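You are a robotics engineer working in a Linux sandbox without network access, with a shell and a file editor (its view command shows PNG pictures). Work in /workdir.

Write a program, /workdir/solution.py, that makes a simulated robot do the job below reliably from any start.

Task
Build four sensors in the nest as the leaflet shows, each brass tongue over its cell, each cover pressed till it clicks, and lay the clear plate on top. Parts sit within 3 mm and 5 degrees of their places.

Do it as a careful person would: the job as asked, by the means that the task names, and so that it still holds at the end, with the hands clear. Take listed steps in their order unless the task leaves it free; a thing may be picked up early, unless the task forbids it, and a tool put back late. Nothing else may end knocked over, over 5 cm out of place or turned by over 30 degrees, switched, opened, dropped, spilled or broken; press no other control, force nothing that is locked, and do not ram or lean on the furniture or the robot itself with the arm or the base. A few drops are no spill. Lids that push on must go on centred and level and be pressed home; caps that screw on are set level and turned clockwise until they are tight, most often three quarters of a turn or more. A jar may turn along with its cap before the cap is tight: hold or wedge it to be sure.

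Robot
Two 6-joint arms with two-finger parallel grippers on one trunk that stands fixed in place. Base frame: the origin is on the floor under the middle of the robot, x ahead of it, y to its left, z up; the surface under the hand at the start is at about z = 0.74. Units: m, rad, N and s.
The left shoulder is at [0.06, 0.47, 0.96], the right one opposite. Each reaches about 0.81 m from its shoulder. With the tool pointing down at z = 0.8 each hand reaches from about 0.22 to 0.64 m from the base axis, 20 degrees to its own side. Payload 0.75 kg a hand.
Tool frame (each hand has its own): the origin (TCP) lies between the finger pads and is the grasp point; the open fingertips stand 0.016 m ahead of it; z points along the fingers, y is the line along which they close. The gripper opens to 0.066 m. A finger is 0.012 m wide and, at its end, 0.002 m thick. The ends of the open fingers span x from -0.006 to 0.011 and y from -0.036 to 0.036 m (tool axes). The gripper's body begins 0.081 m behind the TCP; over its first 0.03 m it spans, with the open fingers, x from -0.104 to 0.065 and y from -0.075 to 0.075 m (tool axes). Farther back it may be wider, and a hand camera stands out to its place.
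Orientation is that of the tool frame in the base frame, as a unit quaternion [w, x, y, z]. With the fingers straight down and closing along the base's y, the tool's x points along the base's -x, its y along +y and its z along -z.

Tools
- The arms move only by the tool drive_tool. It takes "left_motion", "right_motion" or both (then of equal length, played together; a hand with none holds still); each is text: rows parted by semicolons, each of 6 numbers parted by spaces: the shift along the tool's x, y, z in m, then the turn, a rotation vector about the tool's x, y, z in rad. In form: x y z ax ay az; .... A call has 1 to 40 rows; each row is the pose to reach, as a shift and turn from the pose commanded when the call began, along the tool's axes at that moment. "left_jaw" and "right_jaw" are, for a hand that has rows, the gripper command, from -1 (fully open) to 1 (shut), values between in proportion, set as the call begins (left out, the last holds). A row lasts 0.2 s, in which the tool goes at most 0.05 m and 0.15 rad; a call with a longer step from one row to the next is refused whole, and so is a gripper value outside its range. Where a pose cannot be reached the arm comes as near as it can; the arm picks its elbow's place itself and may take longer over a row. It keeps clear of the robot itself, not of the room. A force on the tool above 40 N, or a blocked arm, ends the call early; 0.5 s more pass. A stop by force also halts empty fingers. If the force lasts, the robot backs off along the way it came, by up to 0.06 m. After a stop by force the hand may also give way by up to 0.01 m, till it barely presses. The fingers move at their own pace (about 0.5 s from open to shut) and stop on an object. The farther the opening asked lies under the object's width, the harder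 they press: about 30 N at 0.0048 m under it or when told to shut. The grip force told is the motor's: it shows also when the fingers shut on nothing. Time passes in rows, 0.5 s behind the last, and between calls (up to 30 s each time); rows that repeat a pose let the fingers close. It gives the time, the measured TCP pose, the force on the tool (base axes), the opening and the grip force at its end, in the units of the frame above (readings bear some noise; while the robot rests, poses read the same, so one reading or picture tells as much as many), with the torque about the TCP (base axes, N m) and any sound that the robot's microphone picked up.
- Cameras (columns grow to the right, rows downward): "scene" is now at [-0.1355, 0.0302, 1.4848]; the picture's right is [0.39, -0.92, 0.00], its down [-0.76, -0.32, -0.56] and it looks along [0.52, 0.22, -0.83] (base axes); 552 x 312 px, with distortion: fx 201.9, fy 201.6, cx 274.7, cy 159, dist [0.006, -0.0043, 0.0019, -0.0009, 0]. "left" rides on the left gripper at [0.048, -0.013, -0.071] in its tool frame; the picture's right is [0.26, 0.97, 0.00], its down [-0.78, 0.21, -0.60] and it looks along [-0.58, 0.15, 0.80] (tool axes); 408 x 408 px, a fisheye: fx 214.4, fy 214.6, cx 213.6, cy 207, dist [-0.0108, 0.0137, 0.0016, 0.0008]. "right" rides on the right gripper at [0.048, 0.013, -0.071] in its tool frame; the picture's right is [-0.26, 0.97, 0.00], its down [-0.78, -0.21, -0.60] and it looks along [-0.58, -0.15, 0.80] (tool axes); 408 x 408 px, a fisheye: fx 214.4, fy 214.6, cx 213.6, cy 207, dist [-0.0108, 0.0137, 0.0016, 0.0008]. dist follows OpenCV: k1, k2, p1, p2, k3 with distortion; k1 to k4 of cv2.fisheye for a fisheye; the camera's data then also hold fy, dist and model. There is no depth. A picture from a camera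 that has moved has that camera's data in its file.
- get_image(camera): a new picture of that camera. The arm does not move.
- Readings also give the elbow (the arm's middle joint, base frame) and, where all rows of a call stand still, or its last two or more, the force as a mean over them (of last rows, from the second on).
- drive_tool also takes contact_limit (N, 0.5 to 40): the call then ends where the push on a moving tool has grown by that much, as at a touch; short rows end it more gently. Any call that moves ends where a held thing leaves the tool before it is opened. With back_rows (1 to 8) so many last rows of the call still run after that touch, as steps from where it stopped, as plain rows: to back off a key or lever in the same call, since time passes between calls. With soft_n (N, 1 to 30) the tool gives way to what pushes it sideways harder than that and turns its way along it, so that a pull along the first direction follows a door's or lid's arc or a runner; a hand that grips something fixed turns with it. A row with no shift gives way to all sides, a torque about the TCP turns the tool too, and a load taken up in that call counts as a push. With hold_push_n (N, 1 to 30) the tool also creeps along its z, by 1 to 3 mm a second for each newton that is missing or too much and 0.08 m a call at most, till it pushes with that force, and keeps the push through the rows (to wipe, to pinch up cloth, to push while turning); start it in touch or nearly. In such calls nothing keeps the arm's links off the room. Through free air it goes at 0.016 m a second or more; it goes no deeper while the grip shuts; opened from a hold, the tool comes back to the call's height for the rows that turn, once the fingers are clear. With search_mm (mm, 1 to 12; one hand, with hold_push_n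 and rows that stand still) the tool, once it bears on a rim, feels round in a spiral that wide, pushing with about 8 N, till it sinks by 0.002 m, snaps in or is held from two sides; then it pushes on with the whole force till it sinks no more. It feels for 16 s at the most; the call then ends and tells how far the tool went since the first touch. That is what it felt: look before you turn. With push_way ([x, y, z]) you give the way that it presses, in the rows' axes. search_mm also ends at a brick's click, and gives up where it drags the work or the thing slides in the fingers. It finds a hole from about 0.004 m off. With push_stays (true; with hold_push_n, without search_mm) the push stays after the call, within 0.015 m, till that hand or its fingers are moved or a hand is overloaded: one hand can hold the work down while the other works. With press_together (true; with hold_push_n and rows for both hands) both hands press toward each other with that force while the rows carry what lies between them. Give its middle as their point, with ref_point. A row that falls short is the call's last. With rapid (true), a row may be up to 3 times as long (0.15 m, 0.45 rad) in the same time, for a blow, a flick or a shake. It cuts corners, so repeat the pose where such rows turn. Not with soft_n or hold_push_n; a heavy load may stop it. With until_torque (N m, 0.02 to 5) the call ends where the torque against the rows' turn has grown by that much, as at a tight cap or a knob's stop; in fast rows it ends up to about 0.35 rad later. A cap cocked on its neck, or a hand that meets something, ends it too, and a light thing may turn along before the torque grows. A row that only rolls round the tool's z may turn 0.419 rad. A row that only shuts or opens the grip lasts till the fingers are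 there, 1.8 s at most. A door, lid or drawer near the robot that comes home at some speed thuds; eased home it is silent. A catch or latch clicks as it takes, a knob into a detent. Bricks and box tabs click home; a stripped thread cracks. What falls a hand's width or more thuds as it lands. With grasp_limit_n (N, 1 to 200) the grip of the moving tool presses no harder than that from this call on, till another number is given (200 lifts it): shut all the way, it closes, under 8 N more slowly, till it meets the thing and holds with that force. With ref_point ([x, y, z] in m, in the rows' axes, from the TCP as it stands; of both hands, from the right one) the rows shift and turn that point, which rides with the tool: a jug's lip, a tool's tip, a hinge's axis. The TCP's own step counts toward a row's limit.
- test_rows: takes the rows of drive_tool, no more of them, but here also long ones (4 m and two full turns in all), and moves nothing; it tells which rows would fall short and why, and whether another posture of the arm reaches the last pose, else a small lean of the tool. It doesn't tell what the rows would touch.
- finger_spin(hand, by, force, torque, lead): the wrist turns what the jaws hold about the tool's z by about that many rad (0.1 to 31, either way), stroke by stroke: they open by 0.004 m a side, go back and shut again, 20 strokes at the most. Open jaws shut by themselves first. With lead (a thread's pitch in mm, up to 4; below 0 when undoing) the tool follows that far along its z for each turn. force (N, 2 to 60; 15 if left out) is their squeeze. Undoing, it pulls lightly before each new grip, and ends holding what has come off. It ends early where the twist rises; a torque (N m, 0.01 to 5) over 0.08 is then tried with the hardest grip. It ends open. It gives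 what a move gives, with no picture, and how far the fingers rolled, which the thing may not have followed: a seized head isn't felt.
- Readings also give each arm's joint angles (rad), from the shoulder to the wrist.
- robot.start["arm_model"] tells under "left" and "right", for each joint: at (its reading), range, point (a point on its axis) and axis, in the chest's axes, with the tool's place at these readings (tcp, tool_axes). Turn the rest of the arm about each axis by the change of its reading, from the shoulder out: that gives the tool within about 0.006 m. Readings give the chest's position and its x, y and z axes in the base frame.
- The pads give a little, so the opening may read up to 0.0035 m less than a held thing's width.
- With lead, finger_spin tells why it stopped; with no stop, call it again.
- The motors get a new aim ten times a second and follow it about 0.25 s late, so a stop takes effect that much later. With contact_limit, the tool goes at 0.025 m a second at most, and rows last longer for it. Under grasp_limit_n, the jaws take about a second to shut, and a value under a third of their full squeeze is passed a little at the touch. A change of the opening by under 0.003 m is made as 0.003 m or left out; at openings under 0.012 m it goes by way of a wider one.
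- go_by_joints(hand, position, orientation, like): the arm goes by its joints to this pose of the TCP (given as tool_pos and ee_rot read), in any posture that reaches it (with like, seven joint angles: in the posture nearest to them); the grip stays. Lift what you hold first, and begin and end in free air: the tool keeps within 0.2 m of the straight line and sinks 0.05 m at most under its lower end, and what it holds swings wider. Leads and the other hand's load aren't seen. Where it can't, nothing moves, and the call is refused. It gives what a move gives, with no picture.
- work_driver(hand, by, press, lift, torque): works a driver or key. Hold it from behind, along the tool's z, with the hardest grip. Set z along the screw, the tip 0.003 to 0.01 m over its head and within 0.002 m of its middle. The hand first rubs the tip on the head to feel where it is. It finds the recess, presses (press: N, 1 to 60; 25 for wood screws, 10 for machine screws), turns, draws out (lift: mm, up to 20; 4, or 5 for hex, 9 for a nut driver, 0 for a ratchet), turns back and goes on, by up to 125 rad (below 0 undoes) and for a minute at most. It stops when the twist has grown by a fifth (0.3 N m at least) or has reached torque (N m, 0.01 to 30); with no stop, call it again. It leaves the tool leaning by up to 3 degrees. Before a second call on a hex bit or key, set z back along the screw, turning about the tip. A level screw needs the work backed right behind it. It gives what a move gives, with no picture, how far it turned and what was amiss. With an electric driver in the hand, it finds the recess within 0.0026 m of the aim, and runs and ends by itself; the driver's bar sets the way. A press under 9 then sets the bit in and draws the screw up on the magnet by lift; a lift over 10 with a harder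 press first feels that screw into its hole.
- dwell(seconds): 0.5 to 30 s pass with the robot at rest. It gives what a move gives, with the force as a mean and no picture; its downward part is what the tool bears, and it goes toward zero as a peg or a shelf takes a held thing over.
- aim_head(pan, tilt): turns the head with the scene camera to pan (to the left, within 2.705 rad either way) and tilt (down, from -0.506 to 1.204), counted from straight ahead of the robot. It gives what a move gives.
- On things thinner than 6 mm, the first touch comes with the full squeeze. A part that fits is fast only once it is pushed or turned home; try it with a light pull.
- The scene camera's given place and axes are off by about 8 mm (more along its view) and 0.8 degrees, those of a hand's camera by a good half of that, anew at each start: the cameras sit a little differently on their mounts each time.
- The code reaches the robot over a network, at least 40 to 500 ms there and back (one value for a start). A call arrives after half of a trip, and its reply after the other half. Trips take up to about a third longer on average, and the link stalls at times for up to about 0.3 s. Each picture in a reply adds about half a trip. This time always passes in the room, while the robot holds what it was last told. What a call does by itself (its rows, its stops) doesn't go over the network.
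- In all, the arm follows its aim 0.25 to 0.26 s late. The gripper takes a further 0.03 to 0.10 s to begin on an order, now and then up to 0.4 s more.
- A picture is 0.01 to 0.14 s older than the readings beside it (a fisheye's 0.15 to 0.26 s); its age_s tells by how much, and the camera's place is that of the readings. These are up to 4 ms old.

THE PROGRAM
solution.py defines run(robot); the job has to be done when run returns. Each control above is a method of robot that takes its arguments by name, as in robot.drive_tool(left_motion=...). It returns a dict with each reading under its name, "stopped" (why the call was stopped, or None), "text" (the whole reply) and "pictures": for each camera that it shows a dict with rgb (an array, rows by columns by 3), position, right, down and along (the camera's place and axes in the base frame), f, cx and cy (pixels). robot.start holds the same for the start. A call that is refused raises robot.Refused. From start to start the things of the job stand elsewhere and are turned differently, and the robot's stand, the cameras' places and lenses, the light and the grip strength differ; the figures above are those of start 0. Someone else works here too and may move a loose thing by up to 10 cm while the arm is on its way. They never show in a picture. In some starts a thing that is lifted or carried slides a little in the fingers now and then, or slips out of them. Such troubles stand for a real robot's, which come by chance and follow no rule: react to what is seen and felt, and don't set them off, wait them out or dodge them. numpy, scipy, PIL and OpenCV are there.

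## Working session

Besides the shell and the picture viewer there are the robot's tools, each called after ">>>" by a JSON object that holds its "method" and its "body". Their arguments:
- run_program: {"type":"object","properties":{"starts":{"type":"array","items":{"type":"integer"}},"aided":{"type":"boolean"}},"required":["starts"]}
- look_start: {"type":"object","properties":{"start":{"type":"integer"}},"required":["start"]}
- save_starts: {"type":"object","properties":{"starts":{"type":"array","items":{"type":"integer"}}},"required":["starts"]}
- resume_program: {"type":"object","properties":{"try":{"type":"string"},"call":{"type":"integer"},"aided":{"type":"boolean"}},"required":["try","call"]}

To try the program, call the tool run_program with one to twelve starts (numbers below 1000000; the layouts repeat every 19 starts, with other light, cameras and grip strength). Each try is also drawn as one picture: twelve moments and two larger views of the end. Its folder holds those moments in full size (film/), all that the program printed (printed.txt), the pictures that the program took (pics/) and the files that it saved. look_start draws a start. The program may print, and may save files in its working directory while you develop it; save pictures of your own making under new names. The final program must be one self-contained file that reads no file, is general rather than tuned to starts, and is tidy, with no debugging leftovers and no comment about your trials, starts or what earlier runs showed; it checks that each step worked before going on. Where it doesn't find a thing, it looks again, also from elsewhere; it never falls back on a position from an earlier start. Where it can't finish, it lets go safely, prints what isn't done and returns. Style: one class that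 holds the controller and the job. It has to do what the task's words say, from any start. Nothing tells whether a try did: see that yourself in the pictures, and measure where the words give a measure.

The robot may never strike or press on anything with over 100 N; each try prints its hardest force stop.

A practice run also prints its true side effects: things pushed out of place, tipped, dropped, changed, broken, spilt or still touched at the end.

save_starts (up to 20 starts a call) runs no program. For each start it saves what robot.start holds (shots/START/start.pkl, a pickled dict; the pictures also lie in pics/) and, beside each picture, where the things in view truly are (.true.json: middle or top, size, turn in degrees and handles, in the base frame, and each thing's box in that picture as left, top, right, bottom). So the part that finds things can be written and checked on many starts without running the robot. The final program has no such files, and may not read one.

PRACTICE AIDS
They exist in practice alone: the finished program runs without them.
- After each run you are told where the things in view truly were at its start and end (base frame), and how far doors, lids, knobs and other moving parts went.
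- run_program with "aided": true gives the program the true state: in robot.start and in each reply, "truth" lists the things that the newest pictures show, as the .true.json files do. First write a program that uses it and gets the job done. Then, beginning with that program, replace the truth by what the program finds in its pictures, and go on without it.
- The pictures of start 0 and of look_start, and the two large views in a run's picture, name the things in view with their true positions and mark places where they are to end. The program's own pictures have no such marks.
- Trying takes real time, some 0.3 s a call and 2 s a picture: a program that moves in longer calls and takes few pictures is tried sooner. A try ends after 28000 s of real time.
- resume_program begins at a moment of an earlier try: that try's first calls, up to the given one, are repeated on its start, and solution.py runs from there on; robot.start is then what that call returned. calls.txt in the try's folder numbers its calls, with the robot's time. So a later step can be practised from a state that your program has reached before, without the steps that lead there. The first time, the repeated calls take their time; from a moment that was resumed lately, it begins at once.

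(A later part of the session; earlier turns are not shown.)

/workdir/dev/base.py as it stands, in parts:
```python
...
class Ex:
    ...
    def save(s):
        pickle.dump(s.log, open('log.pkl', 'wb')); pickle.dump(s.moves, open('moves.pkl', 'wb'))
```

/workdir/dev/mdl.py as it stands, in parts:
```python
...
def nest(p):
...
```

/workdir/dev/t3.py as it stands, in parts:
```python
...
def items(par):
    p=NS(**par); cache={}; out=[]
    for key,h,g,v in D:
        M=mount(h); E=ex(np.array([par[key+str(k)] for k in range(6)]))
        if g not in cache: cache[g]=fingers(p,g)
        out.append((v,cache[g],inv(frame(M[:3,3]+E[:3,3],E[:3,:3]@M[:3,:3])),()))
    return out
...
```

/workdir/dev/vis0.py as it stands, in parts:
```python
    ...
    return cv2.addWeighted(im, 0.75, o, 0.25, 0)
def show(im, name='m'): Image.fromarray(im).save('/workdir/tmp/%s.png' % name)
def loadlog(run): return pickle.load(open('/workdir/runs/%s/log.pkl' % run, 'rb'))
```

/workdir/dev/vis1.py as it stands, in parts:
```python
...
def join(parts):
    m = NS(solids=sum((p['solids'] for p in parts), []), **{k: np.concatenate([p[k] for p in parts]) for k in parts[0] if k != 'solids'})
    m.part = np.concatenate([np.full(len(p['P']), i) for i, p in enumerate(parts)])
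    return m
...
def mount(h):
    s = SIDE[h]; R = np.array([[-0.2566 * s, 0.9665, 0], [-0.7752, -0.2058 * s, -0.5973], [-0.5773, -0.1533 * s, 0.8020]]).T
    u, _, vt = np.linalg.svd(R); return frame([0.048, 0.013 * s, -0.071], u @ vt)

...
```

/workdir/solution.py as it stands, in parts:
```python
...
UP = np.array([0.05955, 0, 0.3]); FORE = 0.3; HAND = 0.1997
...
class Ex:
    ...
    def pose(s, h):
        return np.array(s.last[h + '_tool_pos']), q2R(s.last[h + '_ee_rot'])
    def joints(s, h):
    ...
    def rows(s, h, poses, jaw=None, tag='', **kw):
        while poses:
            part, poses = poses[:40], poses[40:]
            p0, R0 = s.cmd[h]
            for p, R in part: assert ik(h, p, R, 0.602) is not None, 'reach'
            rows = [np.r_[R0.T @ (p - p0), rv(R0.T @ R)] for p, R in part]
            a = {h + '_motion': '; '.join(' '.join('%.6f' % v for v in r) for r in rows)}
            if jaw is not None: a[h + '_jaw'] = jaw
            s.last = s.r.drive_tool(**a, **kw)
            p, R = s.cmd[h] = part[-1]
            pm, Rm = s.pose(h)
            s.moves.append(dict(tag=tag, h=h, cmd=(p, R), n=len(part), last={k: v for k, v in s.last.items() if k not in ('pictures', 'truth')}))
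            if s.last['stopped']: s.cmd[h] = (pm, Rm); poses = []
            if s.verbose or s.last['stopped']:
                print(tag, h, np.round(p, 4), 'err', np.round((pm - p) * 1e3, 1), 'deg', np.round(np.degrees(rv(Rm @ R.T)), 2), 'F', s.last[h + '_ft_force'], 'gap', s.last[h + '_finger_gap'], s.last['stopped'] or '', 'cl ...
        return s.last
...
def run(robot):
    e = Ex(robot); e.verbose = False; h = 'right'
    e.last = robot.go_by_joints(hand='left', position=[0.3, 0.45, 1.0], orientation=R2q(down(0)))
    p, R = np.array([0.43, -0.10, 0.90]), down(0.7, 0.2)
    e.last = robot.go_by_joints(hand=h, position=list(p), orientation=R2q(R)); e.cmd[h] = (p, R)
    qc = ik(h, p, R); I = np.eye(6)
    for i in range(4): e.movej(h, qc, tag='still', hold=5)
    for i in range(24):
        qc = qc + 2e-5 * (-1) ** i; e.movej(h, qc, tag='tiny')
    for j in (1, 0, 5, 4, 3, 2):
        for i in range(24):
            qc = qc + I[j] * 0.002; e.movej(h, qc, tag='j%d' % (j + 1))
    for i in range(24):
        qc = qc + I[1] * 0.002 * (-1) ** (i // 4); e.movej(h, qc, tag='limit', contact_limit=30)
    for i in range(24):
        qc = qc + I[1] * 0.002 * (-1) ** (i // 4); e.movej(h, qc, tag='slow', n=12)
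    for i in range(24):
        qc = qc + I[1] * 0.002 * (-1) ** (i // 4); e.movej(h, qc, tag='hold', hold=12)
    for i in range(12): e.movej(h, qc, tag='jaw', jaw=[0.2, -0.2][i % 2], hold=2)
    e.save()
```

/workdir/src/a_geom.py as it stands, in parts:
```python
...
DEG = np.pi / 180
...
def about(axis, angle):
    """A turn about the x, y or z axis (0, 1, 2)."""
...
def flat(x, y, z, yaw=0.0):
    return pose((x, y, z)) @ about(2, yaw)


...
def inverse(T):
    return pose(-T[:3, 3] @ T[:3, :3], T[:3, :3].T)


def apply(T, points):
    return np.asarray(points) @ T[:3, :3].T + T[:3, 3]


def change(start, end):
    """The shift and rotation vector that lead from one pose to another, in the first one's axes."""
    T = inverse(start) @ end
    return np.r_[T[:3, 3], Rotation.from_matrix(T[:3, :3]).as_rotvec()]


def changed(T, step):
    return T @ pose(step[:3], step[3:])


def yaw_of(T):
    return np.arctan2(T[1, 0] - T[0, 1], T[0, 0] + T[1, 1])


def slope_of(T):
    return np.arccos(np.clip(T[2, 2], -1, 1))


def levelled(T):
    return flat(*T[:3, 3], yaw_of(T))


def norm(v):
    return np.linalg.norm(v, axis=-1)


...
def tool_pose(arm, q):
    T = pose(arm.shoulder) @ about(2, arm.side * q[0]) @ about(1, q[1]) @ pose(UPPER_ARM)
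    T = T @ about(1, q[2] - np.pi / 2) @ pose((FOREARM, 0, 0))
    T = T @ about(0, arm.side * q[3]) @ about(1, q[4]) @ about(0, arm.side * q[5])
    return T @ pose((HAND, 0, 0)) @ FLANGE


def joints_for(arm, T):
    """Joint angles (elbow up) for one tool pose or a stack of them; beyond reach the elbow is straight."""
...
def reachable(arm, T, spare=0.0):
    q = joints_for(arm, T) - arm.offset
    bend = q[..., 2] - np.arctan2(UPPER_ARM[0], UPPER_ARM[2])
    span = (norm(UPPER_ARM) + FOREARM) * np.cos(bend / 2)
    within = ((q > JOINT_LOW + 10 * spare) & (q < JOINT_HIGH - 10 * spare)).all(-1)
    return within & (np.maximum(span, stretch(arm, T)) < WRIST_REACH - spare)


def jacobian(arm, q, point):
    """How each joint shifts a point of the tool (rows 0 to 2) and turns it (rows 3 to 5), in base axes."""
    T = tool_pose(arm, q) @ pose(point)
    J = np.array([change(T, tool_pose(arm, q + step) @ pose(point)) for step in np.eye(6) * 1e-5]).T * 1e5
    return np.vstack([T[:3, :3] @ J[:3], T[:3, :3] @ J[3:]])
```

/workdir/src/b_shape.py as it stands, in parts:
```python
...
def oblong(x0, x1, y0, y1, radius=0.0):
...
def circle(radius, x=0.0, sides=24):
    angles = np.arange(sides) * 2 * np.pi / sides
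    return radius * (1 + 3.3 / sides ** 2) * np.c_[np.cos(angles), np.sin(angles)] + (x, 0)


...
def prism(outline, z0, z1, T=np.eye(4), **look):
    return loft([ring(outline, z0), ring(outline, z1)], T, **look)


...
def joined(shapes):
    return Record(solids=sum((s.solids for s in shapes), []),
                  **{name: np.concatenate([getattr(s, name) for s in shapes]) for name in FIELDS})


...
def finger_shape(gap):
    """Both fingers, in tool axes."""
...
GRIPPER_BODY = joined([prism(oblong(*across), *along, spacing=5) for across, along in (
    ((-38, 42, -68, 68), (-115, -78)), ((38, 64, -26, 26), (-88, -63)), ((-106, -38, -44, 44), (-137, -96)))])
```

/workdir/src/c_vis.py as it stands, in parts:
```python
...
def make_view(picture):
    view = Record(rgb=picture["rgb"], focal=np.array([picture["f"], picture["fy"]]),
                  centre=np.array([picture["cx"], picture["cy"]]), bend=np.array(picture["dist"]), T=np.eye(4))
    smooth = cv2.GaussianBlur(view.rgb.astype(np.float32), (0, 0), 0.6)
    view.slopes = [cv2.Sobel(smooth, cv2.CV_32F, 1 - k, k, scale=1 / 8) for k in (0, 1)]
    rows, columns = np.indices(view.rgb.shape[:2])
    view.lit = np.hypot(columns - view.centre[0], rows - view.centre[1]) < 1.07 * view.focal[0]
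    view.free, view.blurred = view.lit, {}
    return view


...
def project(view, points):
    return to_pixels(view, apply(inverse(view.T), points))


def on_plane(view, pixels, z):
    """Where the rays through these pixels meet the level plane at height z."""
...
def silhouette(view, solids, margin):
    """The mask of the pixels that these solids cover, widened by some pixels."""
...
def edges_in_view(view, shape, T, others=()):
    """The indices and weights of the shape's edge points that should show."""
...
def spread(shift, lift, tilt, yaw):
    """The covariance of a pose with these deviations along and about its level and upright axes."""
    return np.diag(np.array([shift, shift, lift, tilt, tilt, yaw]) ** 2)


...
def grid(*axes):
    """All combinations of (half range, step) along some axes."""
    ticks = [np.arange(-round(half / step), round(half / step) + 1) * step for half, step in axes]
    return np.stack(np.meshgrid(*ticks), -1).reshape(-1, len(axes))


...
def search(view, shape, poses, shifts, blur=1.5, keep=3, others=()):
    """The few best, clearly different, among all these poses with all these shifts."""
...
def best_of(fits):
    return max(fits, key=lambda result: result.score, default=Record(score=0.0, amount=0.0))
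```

```bash
cd /workdir; cat > src/f_ctl.py <<'E'

# ---------------------------------------------------------------- the controller and the job

class SensorBuilder:
    """Drives both arms, keeps track of the things on the bench and does the job."""

    def __init__(self, robot):
        self.robot, self.reading = robot, robot.start
        self.arms = [self.new_arm("left", -1), self.new_arm("right", 1)]
        self.nest, self.mat_height, self.parts = None, MAT_HEIGHT, []

    def new_arm(self, name, side):
        arm = Record(name=name, side=side, shoulder=np.array([0.06, -0.47 * side, 0.96]), offset=np.zeros(6),
                     command=None, held=None, lag=np.zeros(6))
        picture = self.reading["pictures"][name]
        axes = Rotation.from_matrix(np.c_[picture["right"], picture["down"], picture["along"]]).as_matrix()
        arm.mount = inverse(self.read_pose(arm)) @ pose(picture["position"], axes)
        return arm

    # ------------------------------------------------------------ moving

    def read_pose(self, arm):
        w, x, y, z = self.reading[arm.name + "_ee_rot"]
        return pose(self.reading[arm.name + "_tool_pos"], Rotation.from_quat([x, y, z, w]).as_matrix())

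    def gap(self, arm):
        return self.reading[arm.name + "_finger_gap"]

    def joints(self, arm):
        return joints_for(arm, self.read_pose(arm)) + arm.offset

    def tool(self, arm):
        return tool_pose(arm, self.joints(arm))

    def anchor(self, arm, T):
        """Goes to a pose given outright, so that the pose from which rows count is known."""
        x, y, z, w = Rotation.from_matrix(T[:3, :3]).as_quat()
        self.reading = self.robot.go_by_joints(
            hand=arm.name, position=T[:3, 3].tolist(), orientation=[float(w), float(x), float(y), float(z)],
            like=np.insert(joints_for(arm, T), 2, 0).tolist())
        arm.command = T

    def send(self, arm, aims, gap=None):
        """Plays joint aims as rows; tells whether they ran to their end."""
        rows, last = [], arm.command
        for aim in aims:
            start = joints_for(arm, last)
            step = change(last, tool_pose(arm, aim))
            count = int(max(norm(step[:3]) / 0.04, np.abs(aim - start).sum() / 0.2, norm(step[3:]) / 0.125)) + 1
            rows += [tool_pose(arm, start + (aim - start) * (k + 1) / count) for k in range(count)]
            last = rows[-1]
        for first in range(0, len(rows), 40):
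            batch = rows[first:first + 40]
            order = {arm.name + "_motion": "; ".join(" ".join(f"{v:.6f}" for v in change(arm.command, T)) for T in batch)}
            if gap is not None:
                order[arm.name + "_jaw"] = float(np.clip(1 - 2 * gap / WIDEST, -1, 1))
            self.reading = self.robot.drive_tool(**order)
            arm.command = self.read_pose(arm) if self.reading["stopped"] else batch[-1]
            if self.reading["stopped"]:
                return False
        return True

    def follow(self, arm, path, gap=None):
        """Follows joint angles, leading each joint by as much as its load and friction hold it back."""
        aims, previous = [], self.joints(arm)
        for q in path:
            way = np.clip((q - previous) * len(path) / 0.002, -1, 1)
            sag, friction = droop(arm, q)
            aims.append(within_reach(q - arm.offset - sag + friction * way))
            previous = q
        return self.send(arm, aims + aims[-1:], gap)

    def park(self, arm):
        self.travel(arm, PARKED[arm.name])

    def travel(self, arm, T, gap=None):
        start, end = self.joints(arm), joints_for(arm, T)
        count = int(np.abs(end - start).max() / 0.1) + 1
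        return self.follow(arm, [start + (end - start) * (k + 1) / count for k in range(count)], gap)

    # ------------------------------------------------------------ looking

    def look(self, arm):
        view = make_view(self.robot.get_image(camera=arm.name)["pictures"][arm.name])
        view.arm, view.q, view.gap = arm, self.joints(arm) - arm.offset, self.gap(arm)
        return self.placed(view)

    @staticmethod
    def placed(view):
        """Gives a view its camera's pose and its gripper's mask, by the arm's present calibration."""
        arm = view.arm
        view.T = arm.mount
        view.free = view.lit & ~silhouette(view, finger_shape(view.gap).solids + GRIPPER_BODY.solids[::2], 3)
        view.T, view.blurred = tool_pose(arm, view.q + arm.offset) @ arm.mount, {}
        return view

    @staticmethod
    def viewpoint(arm, point, distance, twist, lean=0.0):
        """A tool pose from which the camera sees the point clear of the fingers."""
        outward = np.arctan2(*(point - arm.shoulder)[1::-1])
        back = pose(-arm.mount[:3, 3] - distance * CLEAR_SIGHT)
        for tilt in np.arange(lean, 1.0, 0.05):
            T = flat(*point, outward) @ about(1, -tilt) @ about(2, twist) @ about(1, 0.15) @ DOWN @ back
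            if reachable(arm, T, 0.012):
                return T
        return None

    def survey(self, arm):
        """Pictures of this arm's half of the bench."""
        views = []
        for x, y, twist, lean in SURVEY:
            point = np.array([x, -arm.side * y, self.mat_height])
            outward = np.arctan2(*(point - arm.shoulder)[1::-1])
            self.travel(arm, self.viewpoint(arm, point, 0.225, arm.side * twist - outward, lean), WIDEST)
            views.append(self.look(arm))
        return views

    # ------------------------------------------------------------ calibrating

    def calibrate_mount(self, arm, views):
        """Finds where the camera sits on the gripper from the fingers' outlines."""
        plain = [Record(**{**vars(view), "T": arm.mount, "free": view.lit, "blurred": {}}) for view in views]
        fingers, cov = finger_shape(views[0].gap), spread(6 * MM, 6 * MM, 0.006, 0.006)
        shifts = grid((12 * MM, 1.5 * MM), (12 * MM, 1.5 * MM), (9 * MM, 3 * MM))
        found = best_of(fit(plain, fingers, T, cov, (5, 4, 3, 2, 2), np.eye(4))
                        for view in plain[:3] for T in search(view, fingers, [np.eye(4)], shifts, keep=2))
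        arm.mount = arm.seen_mount = inverse(found.T) @ arm.mount
        arm.mount_cov = found.cov * len(views) + spread(0.1 * MM, 0.1 * MM, 0.001, 0.001)
        return found.score

    def spot_nest(self, view, cov):
        """Finds the nest anywhere in a view, starting from pairs of its red arrows."""
        height = self.mat_height + NEST_HEIGHT
        arrows, guesses = red_marks(view, height), []
        known = [apply(pocket, ARROW_MIDDLE) for pocket in POCKETS]
        for k, a in enumerate(arrows):
            for b in arrows[:k]:
                for c, d in ((0, 1), (1, 0), (0, 2), (2, 0), (0, 3), (1, 2)):
                    if abs(norm(b - a) / norm(known[d] - known[c]) - 1) < 0.16:
                        yaw = np.arctan2(*(b - a)[1::-1]) - np.arctan2(*(known[d] - known[c])[1::-1])
                        guesses.append(flat(*(a + b) / 2, yaw) @ pose(-(known[c] + known[d]) / 2))
        guesses.sort(key=lambda T: -sum(min(norm(apply(T, known) - a)) < 0.02 for a in arrows))
        return best_of(fit([view], SHAPES["nest"], T, cov, (14, 10, 8, 6, 4, 3, 2, 2)) for T in guesses[:6])

    def calibrate_joints(self, sightings):
        """Finds the joints' offsets, the cameras' mounts and the nest's pose that best explain the sightings."""
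        first = levelled(self.nest.T)

        def unpack(x):
            for k, arm in enumerate(self.arms):
                arm.offset = x[12 * k:12 * k + 6]
                arm.mount = inverse(changed(np.eye(4), x[12 * k + 6:12 * k + 12])) @ arm.seen_mount
            self.nest.T = first @ flat(*x[24:])

        def misfit(x):
            unpack(x)
            terms = [[(self.nest.T[2, 3] - NEST_HEIGHT - MAT_HEIGHT) / 0.01]]
            for k, arm in enumerate(self.arms):
                terms += [arm.offset / 0.04, whiten(arm.mount_cov) @ x[12 * k + 6:12 * k + 12]]
            for view, seen, weight in sightings:
                camera = tool_pose(view.arm, view.q + view.arm.offset) @ view.arm.mount
                terms.append(weight @ change(camera @ seen, self.nest.T))
            return np.concatenate(terms)

        result = least_squares(misfit, np.zeros(28), loss="soft_l1", f_scale=2.0, x_scale=0.01)
        unpack(result.x)
        self.mat_height = self.nest.T[2, 3] - NEST_HEIGHT
        return np.sqrt(np.mean(result.fun[25:] ** 2))

    def get_bearings(self):
        """Surveys the bench, finds the nest and calibrates both arms on it; gives the pictures taken."""
        views, sightings, rough = [], [], spread(0.03, 0.02, 0.08, 0.15)

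        def sight(view):
            found = self.spot_nest(view, rough)
            if found.score > 0.33 and found.amount > 150:
                weight = whiten(4 * found.cov + spread(0.6 * MM, 0.6 * MM, 0.003, 0.003))
                sightings.append((view, inverse(view.T) @ found.T, weight))
                self.nest = self.nest or Record(kind="nest", T=found.T)

        for arm in self.arms:
            self.anchor(arm, PARKED[arm.name])
        for arm in self.arms:
            own = self.survey(arm)
            self.calibrate_mount(arm, own)
            for view in own:
                sight(self.placed(view))
            views += own
            if self.nest is not None:
                for distance, twist, lean in CALIBRATION_VIEWS:
                    self.travel(arm, self.viewpoint(arm, self.nest.T[:3, 3], distance, twist, lean))
                    views.append(self.look(arm))
                    sight(views[-1])
            self.park(arm)
        self.calibrate_joints(sightings)
        return [self.placed(view) for view in views]

    def run(self):
        self.get_bearings()


def run(robot):
    SensorBuilder(robot).run()
E
cat > src/d_find.py <<'E'

# ---------------------------------------------------------------- finding things by colour

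MAT_HEIGHT = 0.75
CLEAR_SIGHT = np.array([-np.sin(0.22), 0, np.cos(0.22)])
SURVEY = ((0.46, 0.44, -1.57, 0), (0.46, 0.24, -1.57, 0), (0.46, 0.04, -1.57, 0),
          (0.58, 0.14, 0, 0), (0.58, 0.36, 0, 0), (0.36, 0.34, 0, 0), (0.35, 0.08, 0.4, 0))
CALIBRATION_VIEWS = ((0.2, -2.2, 0.1), (0.17, -1.0, 0.55), (0.17, 0.1, 0.0), (0.17, 1.1, 0.55), (0.2, 2.3, 0.1))


def whiten(cov):
    return np.linalg.inv(np.linalg.cholesky(cov))


def red_marks(view, z):
    """The middles of the red patches on the plane at height z that are as large as the nest's arrows."""
    r, g, b = np.moveaxis(cv2.GaussianBlur(view.rgb.astype(np.float32), (0, 0), 0.8), -1, 0)
    red = (r - 2 * g + b > 0.1 * (r + g + b) + 6) & (r > 1.25 * g) & (r > b) & view.free
    marks = []
    for outline in cv2.findContours(red.astype(np.uint8), cv2.RETR_EXTERNAL, cv2.CHAIN_APPROX_NONE)[0]:
        points = on_plane(view, outline[:, 0], z)
        moments = cv2.moments((points[:, :2] / MM).astype(np.float32))
        if 50 < moments["m00"] < 450 and norm(points - view.T[:3, 3]).max() < 0.42:
            marks.append((moments["m00"], np.array([moments["m10"], moments["m01"], 0]) / moments["m00"] * MM + z * UP))
    return [middle for _, middle in sorted(marks, key=lambda m: -m[0])[:6]]

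E
cat > src/e_plan.py <<'E'

# ---------------------------------------------------------------- planning

WIDEST = 0.066
PARKED = dict(left=pose((0.33, 0.52, 0.95)) @ DOWN, right=pose((0.33, -0.52, 0.95)) @ DOWN)


def droop(arm, q):
    """How far each joint sags under its load, and by how much more it trails through friction."""
    lever = -jacobian(arm, q, (0, 0, -0.11))[2]
    sag = lever * (0, 0.043, 0.033, 0.2, 0.023, 0)
    return sag, np.array([0.004, 0.0015, 0.007, 0.002, 0.002, 0.005]) + np.abs(lever) * (0, 0.024, 0, 0, 0, 0)


def within_reach(q):
    return np.clip(q, JOINT_LOW + (0, 0, 0.13, 0, 0, -0.05), JOINT_HIGH + 0.05)

E
cat > dev/wrap.py <<'E'

# ---- development logger
import pickle as _pk, time as _time, traceback as _tb
class _Tape:
    def __init__(s, robot): s.r = robot; s.start = robot.start; s.Refused = robot.Refused; s.tape = [('start', {}, s.slim(robot.start))]; s.notes = []; s.truth = robot.start.get('truth')
    def slim(s, d): return {k: ({c: {**{a: b for a, b in p.items() if a != 'rgb'}, 'png': cv2.imencode('.png', p['rgb'])[1]} for c, p in v.items() if c != 'scene'} if k == 'pictures' and v else v) for k, v in d.items()}
    def __getattr__(s, name):
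        def call(**kw):
            out = getattr(s.r, name)(**kw); s.tape.append((name, kw, s.slim(out)))
            if out.get('stopped'): print('STOP', len(s.tape) - 1, name, out['stopped'])
            return out
        return call
def _note(b, kind, **kw): b.robot.notes.append(dict(kind=kind, call=len(b.robot.tape) - 1, **kw))
class _Dev(SensorBuilder):
    def follow(s, arm, path, *a, **kw):
        q0 = s.joints(arm); out = super().follow(arm, path, *a, **kw)
        _note(s, 'move', arm=arm.name, q0=q0, goal=path[-1], before=path[-2] if len(path) > 1 else q0, cmd=joints_for(arm, arm.command) + arm.offset, q=s.joints(arm), held=arm.held and arm.held.kind, offset=arm.offset.copy(), n=len(path), ok=out)
        return out
    def look(s, arm):
        v = super().look(arm); v.call = len(s.robot.tape) - 1
        _note(s, 'look', arm=arm.name, q=v.q, gap=v.gap, T=v.T); return v
    def calibrate_mount(s, arm, views):
        m = arm.mount; r = super().calibrate_mount(arm, views); print('mount', arm.name, 'score %.2f' % r, (change(np.eye(4), arm.mount @ inverse(m)) * 1e3).round(1), (np.sqrt(np.diag(arm.mount_cov)) * 1e3).round(2)); return r
    def calibrate_joints(s, sightings):
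        r = super().calibrate_joints(sightings)
        print('calib rms %.2f' % r, [sum(v.arm is a for v, _, _ in sightings) for a in s.arms], 'nest', s.nest.T[:3, 3].round(4), round(yaw_of(s.nest.T) / DEG, 1))
        _note(s, 'calib', arms={a.name: dict(offset=a.offset.copy(), mount=a.mount, seen_mount=a.seen_mount) for a in s.arms}, nest=s.nest.T, rms=r); return r
#DEVHOOKS
def run(robot):
    np.set_printoptions(suppress=True, linewidth=200); t = _Tape(robot); t0 = _time.time()
    try: _Dev(t).run()
    except Exception: print(_tb.format_exc()[-1500:])
    print('real %.0f s cpu %.0f' % (_time.time() - t0, _time.process_time()))
    _pk.dump(dict(tape=t.tape, notes=t.notes), open('tape.pkl', 'wb'))
E
cat > dev/build.py <<'E'
import glob,sys,os
core=''.join(open(f).read() for f in sorted(glob.glob('/workdir/src/[a-z]_*.py')))
open('/workdir/dev/core.py','w').write(core)
if 'final' not in sys.argv:
    w=open('/workdir/dev/wrap.py').read()
    core+=w.replace('#DEVHOOKS',''.join(open(f).read() for f in sys.argv[1:]))
open('/workdir/solution.py','w').write(core); compile(core,'solution.py','exec'); print(len(core.splitlines()),'lines')
E
python3 dev/build.py; df -h /workdir | tail -1; cat > /tmp/a.py <<'E'
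import sys; sys.path.insert(0,'dev')
from core import *
import pickle
d=pickle.load(open('shots/0/start.pkl','rb'))
b=SensorBuilder(Record(start=d))
for arm in b.arms:
    print(change(np.eye(4),arm.mount))
    for x,y,twist,lean in SURVEY:
        point=np.array([x,-arm.side*y,.75]); outward=np.arctan2(*(point-arm.shoulder)[1::-1])
        T=b.viewpoint(arm,point,.225,arm.side*twist-outward,lean); print(T[:3,3].round(3),round(180-slope_of(T)/DEG),joints_for(arm,T).round(2), 'low',apply(T,GRIPPER_BODY.at)[:,2].min().round(3),'far',apply(T,GRIPPER_BODY.at)[:,0].max().round(3))
    for n in ((.52,-.11),(.45,.07)):
      for dist,tw,lean in CALIBRATION_VIEWS:
        T=b.viewpoint(arm,np.array([*n,.763]),dist,tw,lean); print('  ',T[:3,3].round(3),round(180-slope_of(T)/DEG),joints_for(arm,T).round(2), 'low',apply(T,joined([GRIPPER_BODY,finger_shape(.066)]).at)[:,2].min().round(3))
E
python3 /tmp/a.py
```

```text
789 lines
/dev/vda        252G  1.6G   80G   2% /
[ 0.04842853 -0.01360611 -0.0710941  -0.54423596 -0.42044382  1.26297267]
[0.446 0.462 0.897] 9 [-0.06  0.22  1.85  0.17  1.08  1.43] low 0.965 far 0.514
[0.446 0.262 0.897] 9 [0.43 0.34 1.68 0.16 1.07 1.93] low 0.965 far 0.514
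[0.446 0.062 0.897] 9 [0.78 0.73 1.   0.11 1.3  2.32] low 0.965 far 0.514
[0.571 0.173 0.895] 8 [0.5  0.87 0.76 0.09 1.4  0.48] low 0.95 far 0.671
[0.594 0.375 0.898] 6 [0.17 0.84 0.8  0.03 1.6  0.16] low 0.964 far 0.714
[0.382 0.354 0.897] 9 [0.32 0.17 1.92 0.05 1.19 0.3 ] low 0.965 far 0.507
[0.375 0.084 0.897] 9 [0.86 0.66 1.12 0.07 1.49 0.45] low 0.965 far 0.507
   [ 0.461 -0.079  0.869] 34 [ 0.99  0.94  0.82 -0.23  0.82 -1.97] low 0.842
   [ 0.481 -0.084  0.848] 39 [ 0.97  0.99  0.83 -0.27  0.68 -0.73] low 0.813
   [ 0.504 -0.065  0.847] 34 [0.87 1.02 0.73 0.05 0.79 0.04] low 0.827
   [ 0.508 -0.048  0.836] 34 [0.8  1.01 0.79 0.26 0.79 0.83] low 0.803
   [ 0.482 -0.049  0.865] 29 [0.85 0.95 0.78 0.17 0.93 2.15] low 0.841
   [0.42  0.062 0.884] 13 [ 0.9   0.62  1.26 -0.16  1.09 -2.03] low 0.866
   [0.421 0.079 0.855] 28 [ 0.89  0.49  1.66 -0.32  0.55 -0.64] low 0.824
   [0.468 0.074 0.858] 1 [0.76 0.9  0.82 0.02 1.43 0.06] low 0.841
   [0.437 0.125 0.841] 29 [0.67 0.46 1.78 0.43 0.48 0.59] low 0.81
   [0.43  0.103 0.882] 13 [0.73 0.53 1.42 0.15 1.   2.16] low 0.864
[ 0.0480001   0.01280912 -0.07012636 -0.4502989  -0.58292606  1.75912251]
[ 0.447 -0.461  0.898] 9 [-0.05  0.22  1.85  0.17  1.08  1.44] low 0.966 far 0.515
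[ 0.447 -0.261  0.898] 9 [0.43 0.34 1.68 0.16 1.07 1.93] low 0.966 far 0.515
[ 0.447 -0.061  0.898] 9 [0.77 0.74 0.99 0.11 1.31 2.32] low 0.966 far 0.515
[ 0.57  -0.173  0.896] 8 [0.5  0.87 0.75 0.09 1.4  0.48] low 0.951 far 0.671
[ 0.594 -0.374  0.899] 6 [0.17 0.84 0.8  0.03 1.6  0.17] low 0.965 far 0.713
[ 0.381 -0.353  0.898] 9 [0.32 0.17 1.92 0.05 1.19 0.3 ] low 0.966 far 0.507
[ 0.375 -0.084  0.898] 9 [0.86 0.66 1.12 0.07 1.49 0.45] low 0.966 far 0.507
   [ 0.498 -0.141  0.883] 13 [0.6  0.63 1.24 0.15 1.09 2.07] low 0.865
   [ 0.501 -0.161  0.844] 28 [0.55 0.53 1.64 0.35 0.55 0.59] low 0.813
   [ 0.528 -0.117  0.86 ] 6 [ 0.65  0.89  0.84 -0.01  1.32 -0.11] low 0.842
   [ 0.487 -0.115  0.854] 29 [ 0.76  0.55  1.56 -0.32  0.59 -0.74] low 0.823
   [ 0.49  -0.101  0.885] 13 [ 0.75  0.69  1.12 -0.14  1.14 -2.16] low 0.867
   [0.431 0.025 0.879] 18 [0.88 0.86 0.85 0.15 1.15 2.08] low 0.858
   [0.446 0.016 0.844] 28 [0.85 0.78 1.16 0.25 0.76 0.72] low 0.813
   [0.446 0.047 0.857] 20 [ 0.93  0.95  0.76 -0.01  1.08 -0.11] low 0.838
   [0.419 0.056 0.854] 29 [ 1.02  0.83  1.05 -0.24  0.81 -0.86] low 0.823
   [0.408 0.056 0.881] 21 [ 1.03  0.87  0.85 -0.16  1.09 -2.15] low 0.859
```

```bash
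cd /workdir; python3 - <<'E'
import re
s=open('src/f_ctl.py').read()
old=s[s.index("    @staticmethod\n    def viewpoint"):s.index("    def survey")]
new='''    def viewpoint(self, arm, point, distance, twist, lean=0.0):
        """A tool pose well above the bench from which the camera sees the point clear of the fingers."""
        outward = np.arctan2(*(point - arm.shoulder)[1::-1])
        for tilt in np.arange(lean, 1.0, 0.05):
            aimed = flat(*point, outward) @ about(1, -tilt) @ about(2, twist) @ about(1, 0.15) @ DOWN
            for away in np.arange(distance, 0.4, 0.01):
                T = aimed @ pose(-arm.mount[:3, 3] - away * CLEAR_SIGHT)
                if apply(T, OPEN_GRIPPER.at)[:, 2].min() > self.mat_height + 0.1:
                    break
            if reachable(arm, T, 0.012):
                return T
        return None

'''
open('src/f_ctl.py','w').write(s.replace(old,new))
s=open('src/e_plan.py').read()
open('src/e_plan.py','w').write(s.replace("WIDEST = 0.066\n","WIDEST = 0.066\nOPEN_GRIPPER = joined([GRIPPER_BODY, finger_shape(WIDEST)])\n"))
E
python3 dev/build.py; python3 /tmp/a.py | tail -10
```

```text
792 lines
   [ 0.498 -0.141  0.883] 13 [0.6  0.63 1.24 0.15 1.09 2.07] low 0.865
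   [ 0.477 -0.175  0.885] 28 [0.55 0.38 1.73 0.32 0.6  0.62] low 0.855
   [ 0.526 -0.119  0.869] 6 [ 0.65  0.86  0.85 -0.01  1.33 -0.11] low 0.852
   [ 0.471 -0.13   0.888] 29 [ 0.76  0.43  1.64 -0.3   0.62 -0.76] low 0.857
   [ 0.49  -0.101  0.885] 13 [ 0.75  0.69  1.12 -0.14  1.14 -2.16] low 0.867
   [0.431 0.025 0.879] 18 [0.88 0.86 0.85 0.15 1.15 2.08] low 0.858
   [ 0.427 -0.005  0.885] 28 [0.85 0.63 1.3  0.25 0.77 0.73] low 0.855
   [0.439 0.038 0.874] 20 [ 0.93  0.88  0.84 -0.01  1.07 -0.11] low 0.855
   [0.409 0.037 0.888] 29 [ 1.02  0.7   1.17 -0.23  0.81 -0.86] low 0.857
   [0.408 0.056 0.881] 21 [ 1.03  0.87  0.85 -0.16  1.09 -2.15] low 0.859
```

>>> {"method": "run_program", "body": {"starts": [0,1], "aided": true}}

```text
start 0: the program ran to its end; ended at 137 s after 54 calls; force stops 0; side effects: none; picture: runs/008_start0/film.png
truly, at the start (base frame, m): sensor nest middle [0.457, 0.038, 0.779], turned -88.0 degrees; sensor shell middle [0.347, 0.238, 0.763], turned -92.0 degrees; button cell middle [0.437, -0.138, 0.761], turned -88.0 degrees; radio module middle [0.394, -0.13, 0.755], turned 93.0 degrees; sensor shell middle [0.322, 0.389, 0.763], turned 139.0 degrees; button cell middle [0.439, -0.196, 0.761], turned -88.0 degrees; radio module middle [0.298, 0.075, 0.755], turned -21.0 degrees; sensor shell middle [0.452, 0.243, 0.763], turned -86.0 degrees; button cell middle [0.44, -0.254, 0.761], turned -88.0 degrees; radio module middle [0.334, -0.077, 0.755], turned 4.0 degrees; sensor shell middle [0.447, 0.388, 0.763], turned 90.0 degrees; button cell middle [0.442, -0.312, 0.761], turned -88.0 degrees; radio module middle [0.461, -0.352, 0.755], turned -172.0 degrees; weight plate middle [0.56, 0.31, 0.776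], turned -88.0 degrees; snap cover middle [0.513, -0.134, 0.757], turned -48.0 degrees; snap cover middle [0.516, -0.276, 0.757], turned -88.0 degrees
truly, at the end (base frame, m): sensor nest middle [0.457, 0.038, 0.779], turned -88.0 degrees; sensor shell middle [0.347, 0.238, 0.763], turned -92.0 degrees; button cell middle [0.437, -0.138, 0.761], turned -88.0 degrees; radio module middle [0.394, -0.13, 0.755], turned 93.0 degrees; sensor shell middle [0.322, 0.389, 0.763], turned 139.0 degrees; button cell middle [0.439, -0.196, 0.761], turned -88.0 degrees; radio module middle [0.298, 0.075, 0.755], turned -21.0 degrees; sensor shell middle [0.452, 0.243, 0.763], turned -86.0 degrees; button cell middle [0.44, -0.254, 0.761], turned -88.0 degrees; radio module middle [0.334, -0.077, 0.755], turned 4.0 degrees; sensor shell middle [0.447, 0.388, 0.763], turned 90.0 degrees; button cell middle [0.442, -0.312, 0.761], turned -88.0 degrees; radio module middle [0.461, -0.352, 0.755], turned -172.0 degrees; weight plate middle [0.56, 0.31, 0.776], turned -88.0 degrees; snap cover middle [0.513, -0.134, 0.757], turned -48.0 degrees; snap cover middle [0.516, -0.276, 0.757], turned -88.0 degrees
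mount left score 0.74 [ 0.4 -1.2  2.  -3.9 -1.9  0.1] [0.12 0.11 0.17 2.57 2.1  2.07]
mount right score 0.71 [-8.1 -3.9  0.6 -1.9 -8.  -0.7] [0.11 0.11 0.15 2.33 2.08 1.62]
calib rms 221.89 [8, 7] nest [0.4614 0.0303 0.7652] -89.3
real 59 s cpu 10

start 1: the program ran to its end; ended at 170 s after 54 calls; force stops 0; side effects: none; picture: runs/008_start1/film.png
truly, at the start (base frame, m): sensor nest middle [0.471, 0.002, 0.779], turned 175.0 degrees; sensor shell middle [0.341, 0.287, 0.763], turned -95.0 degrees; button cell middle [0.444, -0.118, 0.761], turned -90.0 degrees; radio module middle [0.303, -0.207, 0.758], turned -179.0 degrees; sensor shell middle [0.34, 0.397, 0.763], turned -148.0 degrees; button cell middle [0.444, -0.176, 0.761], turned -90.0 degrees; radio module middle [0.305, 0.085, 0.755], turned -52.0 degrees; sensor shell middle [0.375, 0.168, 0.763], turned -173.0 degrees; button cell middle [0.444, -0.234, 0.761], turned -90.0 degrees; radio module middle [0.319, -0.275, 0.755], turned 99.0 degrees; sensor shell middle [0.459, 0.276, 0.763], turned -80.0 degrees; button cell middle [0.443, -0.292, 0.761], turned -90.0 degrees; radio module middle [0.429, -0.376, 0.744], turned 95.0 degrees; weight plate middle [0.581, 0.327, 0.776], turned -90.0 degrees; snap cover middle [0.496, -0.209, 0.757], turned -105.0 degrees; snap cover middle [0.521, -0.354, 0.753], turned -180.0 degrees
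truly, at the end (base frame, m): sensor nest middle [0.471, 0.002, 0.779], turned 175.0 degrees; sensor shell middle [0.341, 0.287, 0.763], turned -95.0 degrees; button cell middle [0.444, -0.118, 0.761], turned -90.0 degrees; radio module middle [0.303, -0.207, 0.758], turned -179.0 degrees; sensor shell middle [0.34, 0.397, 0.763], turned -148.0 degrees; button cell middle [0.444, -0.176, 0.761], turned -90.0 degrees; radio module middle [0.305, 0.085, 0.755], turned -52.0 degrees; sensor shell middle [0.375, 0.168, 0.763], turned -173.0 degrees; button cell middle [0.444, -0.234, 0.761], turned -90.0 degrees; radio module middle [0.319, -0.275, 0.755], turned 99.0 degrees; sensor shell middle [0.459, 0.276, 0.763], turned -80.0 degrees; button cell middle [0.443, -0.292, 0.761], turned -90.0 degrees; radio module middle [0.429, -0.376, 0.744], turned 95.0 degrees; weight plate middle [0.581, 0.327, 0.776], turned -90.0 degrees; snap cover middle [0.496, -0.209, 0.757], turned -105.0 degrees; snap cover middle [0.521, -0.354, 0.753], turned -180.0 degrees
mount left score 0.81 [ 3.1  1.1 -5.3  0.5  5.  -1. ] [0.12 0.11 0.17 2.78 2.25 2.16]
mount right score 0.77 [-2.   5.3 -8.5  0.3  3.5  3.4] [0.12 0.11 0.19 2.51 2.47 1.84]
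calib rms 267.22 [7, 8] nest [0.4879 0.0088 0.7596] 178.7
real 67 s cpu 12
```

```bash
cd /workdir; python3 - <<'E'
s=open('src/f_ctl.py').read()
s=s.replace('''                sightings.append((view, inverse(view.T) @ found.T, weight))
                self.nest = self.nest or Record(kind="nest", T=found.T)
''','''                self.nest = self.nest or Record(kind="nest", T=found.T)
                sightings.append((view, inverse(view.T) @ nearest_half_turn(found.T, self.nest.T), weight))
''')
open('src/f_ctl.py','w').write(s)
s=open('src/a_geom.py').read()
s=s.replace('''def norm(v):''','''def nearest_half_turn(T, like):
    """Of the two poses of a thing that looks the same turned by half, the one more like another."""
    return T if T[:3, 0] @ like[:3, 0] > 0 else T @ about(2, np.pi)


def norm(v):''')
open('src/a_geom.py','w').write(s)
E
cat > dev/rp.py <<'E'
"""offline helpers: load tapes, rebuild views, draw overlays"""
import sys,pickle,glob,time; sys.path.insert(0,'/workdir/dev')
from core import *
from PIL import Image
np.set_printoptions(precision=4,suppress=True,linewidth=190)
def load(run):
    d=pickle.load(open(glob.glob('/workdir/runs/%s/tape.pkl'%run)[0],'rb')); return d['tape'],d['notes']
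def fat(r):
    if not r.get('pictures'): return r
    return {**r,'pictures':{c:{**p,'rgb':cv2.imdecode(p['png'],1)} for c,p in r['pictures'].items()}}
class Replay:
    Refused=type('Refused',(Exception,),{})
    def __init__(s,tape): s.tape=tape; s.k=0; s.start=fat(tape[0][2])
    def __getattr__(s,name):
        def call(**kw):
            s.k+=1; n,_,r=s.tape[s.k]; assert n==name,(s.k,n,name); return fat(r)
        return call
def builder(run):
    tape,notes=load(run); b=SensorBuilder(Replay(tape)); b.notes=notes; b.tape=tape
    c=[n for n in notes if n['kind']=='calib']
    if c:
        for a in b.arms: vars(a).update(c[-1]['arms'][a.name])
        b.nest=Record(kind='nest',T=c[-1]['nest']); b.mat_height=b.nest.T[2,3]-NEST_HEIGHT
    return b
def view_at(b,call):
    n=[n for n in b.notes if n['kind']=='look' and n['call']==call][0]
    v=make_view(fat(b.tape[call][2])['pictures'][n['arm']]); v.arm=[a for a in b.arms if a.name==n['arm']][0]; v.q=n['q']; v.gap=n['gap']; v.call=call
    return b.placed(v)
def all_views(b): return [view_at(b,n['call']) for n in b.notes if n['kind']=='look']
COL=[(255,0,255),(255,255,0),(0,255,0),(0,160,255)]
def overlay(v,items=(),s=1.0,crop=None,others=(),gain=1.0,text='',mask=False):
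    im=np.clip(255*(v.rgb/255.)**(1/gain),0,255).astype(np.uint8)
    if mask: im[cv2.morphologyEx(v.free.astype(np.uint8),cv2.MORPH_GRADIENT,np.ones((2,2)))>0]=(255,0,0)
    im=cv2.resize(im,None,fx=s,fy=s,interpolation=cv2.INTER_CUBIC)
    for k,(m,T) in enumerate(items):
        i,w=edges_in_view(v,m,T,others)
        if len(i):
          for u in (project(v,apply(T,m.at[i]))+.5)*s-.5: cv2.circle(im,(int(u[0]*16),int(u[1]*16)),12,COL[k%4],-1,cv2.LINE_AA,4)
    if crop is not None:
        c,r=crop; c=project(v,np.array(c)[None])[0] if len(c)==3 else c; im=cv2.getRectSubPix(im,(int(round(2*r*s)),)*2,(float(int(c[0]*s)),float(int(c[1]*s))))
    im=np.ascontiguousarray(im[::-1,::-1]); cv2.putText(im,text,(3,13),0,.45,(255,255,0),1,cv2.LINE_AA); return im
def show(ims,cols=4,name='m'):
    ims=list(ims); ims+=[np.zeros_like(ims[0])]*(-len(ims)%cols)
    Image.fromarray(np.vstack([np.hstack(ims[i:i+cols]) for i in range(0,len(ims),cols)])).save('/workdir/tmp/%s.png'%name)
E
python3 dev/build.py; cat > /tmp/a.py <<'E'
import sys; sys.path.insert(0,'dev')
from rp import *
for run in ('008_start0','008_start1'):
    tape,notes=load(run); b=SensorBuilder(Replay(tape)); sp=b.spot_nest; cj=b.calibrate_joints
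    def spot(v,c): r=sp(v,c); print('%.2f/%d'%(r.score,r.amount),end=' '); return r
    b.spot_nest=spot; b.calibrate_joints=lambda s:print('\nrms',cj(s))
    V=b.get_bearings(); print(b.nest.T[:3,3],yaw_of(b.nest.T)/DEG,[(a.offset*1e3).round() for a in b.arms])
    print([len(t[2].get('truth') or []) for t in tape if t[0]=='get_image'])
show([overlay(v,[(SHAPES['nest'],b.nest.T)],.78,mask=True) for v in V],6)
E
python3 /tmp/a.py
```

```text
797 lines
0.00/0 0.00/0 0.54/632 0.62/254 0.00/0 0.00/0 0.51/437 0.54/640 0.53/564 0.52/709 0.56/644 0.55/643 0.00/0 0.00/0 0.58/488 0.00/0 0.00/0 0.00/0 0.55/324 0.55/638 0.59/622 0.59/669 0.59/619 0.57/671 
rms 0.6847111500858402
[0.4611 0.0308 0.7651] -89.61643963094465 [array([ 42.,   8., -18., -65., -30.,  16.]), array([-28., -11.,   8.,  30.,  30.,  -1.])]
[16, 16, 16, 16, 16, 16, 16, 16, 16, 16, 16, 16, 16, 16, 16, 16, 16, 16, 16, 16, 16, 16, 16, 16]
0.00/0 0.00/0 0.56/648 0.00/0 0.00/0 0.00/0 0.58/444 0.56/657 0.62/629 0.58/694 0.58/619 0.56/651 0.00/0 0.00/0 0.53/593 0.65/261 0.00/0 0.00/0 0.59/348 0.53/610 0.60/616 0.59/658 0.64/636 0.59/594 
rms 0.7971932289317869
[0.4811 0.009  0.7631] -3.9758506525267734 [array([ -7.,  -9.,  15., -17., -36., -16.]), array([-11.,  -2.,  -5.,  63., -67.,  27.])]
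[16, 16, 16, 16, 16, 16, 16, 16, 16, 16, 16, 16, 16, 16, 16, 16, 16, 16, 16, 16, 16, 16, 16, 16]
```

View /workdir/tmp/m.png

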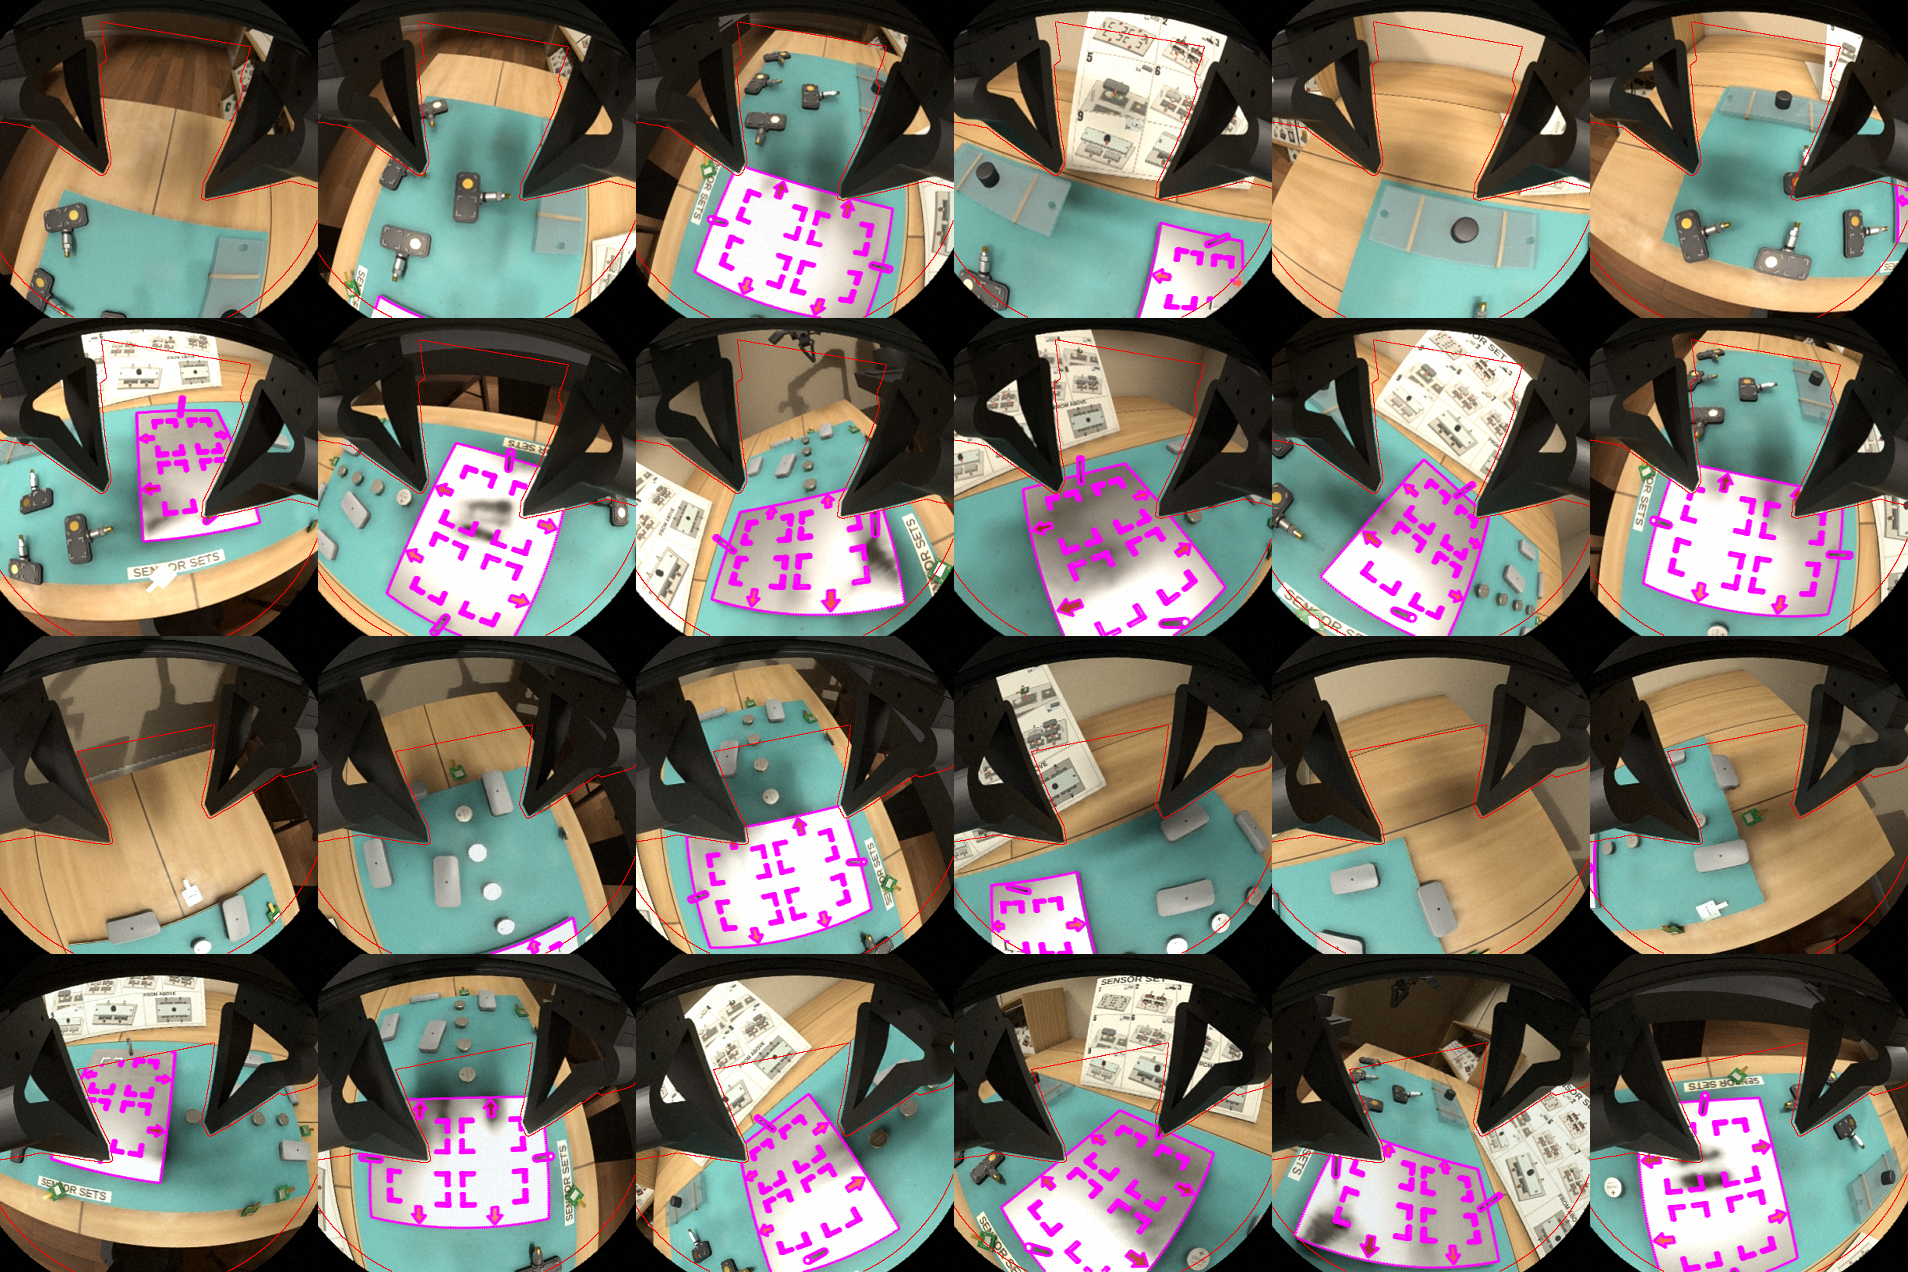

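```bash
cd /workdir; python3 - <<'E'
s=open('src/f_ctl.py').read()
s=s.replace("finger_shape(view.gap).solids + GRIPPER_BODY.solids[::2], 3)","finger_shape(view.gap).solids + BODY_IN_VIEW.solids, 3)")
open('src/f_ctl.py','w').write(s)
s=open('src/b_shape.py').read()
s=s.rstrip()+"\nBODY_IN_VIEW = prism(oblong(-200, -60, -150, 150), -50, -42, spacing=100)\n\n"
open('src/b_shape.py','w').write(s)
s=open('src/c_vis.py').read()
s=s.replace("< 1.07 * view.focal[0]","< 1.11 * view.focal[0]").replace("view.free, view.blurred = view.lit, {}","view.free, view.blurred, view.colours = view.lit, {}, colour_classes(view.rgb)")
open('src/c_vis.py','w').write(s)
E
cat >> src/d_find.py <<'E'

MAT, WOOD, GREEN, BRASS, GREY, BLACK, GLARE = range(7)
HUES = np.array([[-0.55, 0.0], [0.25, -0.38], [-0.55, -0.62], [0.2, -0.95], [0.0, 0.02]], np.float32)


def colour_classes(rgb):
    """Each pixel's colour class, after balancing the picture's cast and brightness on the mat."""
    smooth = cv2.GaussianBlur(rgb.astype(np.float32), (0, 0), 0.8) + 6
    hue, light = np.log(smooth[..., ::2] / smooth[..., 1:2]), smooth[..., 1]
    teal = (hue[..., 0] < -0.25) & (hue[..., 1] - hue[..., 0] > 0.25) & (light > 50)
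    level = 150
    if teal.sum() > 1000:
        hue, level = hue + np.clip(HUES[MAT] - np.median(hue[teal], 0), -0.15, 0.15) * (0.6, 1), np.median(light[teal])
    classes = norm(hue[..., None, :] - HUES).argmin(-1).astype(np.uint8)
    classes[(light < 0.5 * level) & ((classes == GREY) | (light < 0.22 * level))] = BLACK
    classes[smooth.min(-1) > 215] = GLARE
    return classes

E
python3 dev/build.py; cat > /tmp/a.py <<'E'
import sys; sys.path.insert(0,'dev')
from rp import *
PAL=np.array([[60,150,150],[200,150,90],[0,255,0],[255,255,0],[170,130,255],[0,0,0],[255,255,255]],np.uint8)
ims=[]
for s in (2,3,5,7,9,11,14,16,17):
    d=pickle.load(open(f'shots/{s}/start.pkl','rb')); v=make_view(d['pictures']['right' if s%2 else 'left'])
    ims+=[v.rgb[::-1,::-1],PAL[v.colours][::-1,::-1]]
show([cv2.resize(np.ascontiguousarray(i),None,fx=.75,fy=.75,interpolation=cv2.INTER_AREA) for i in ims],6)
E
python3 /tmp/a.py
```

```text
816 lines
```

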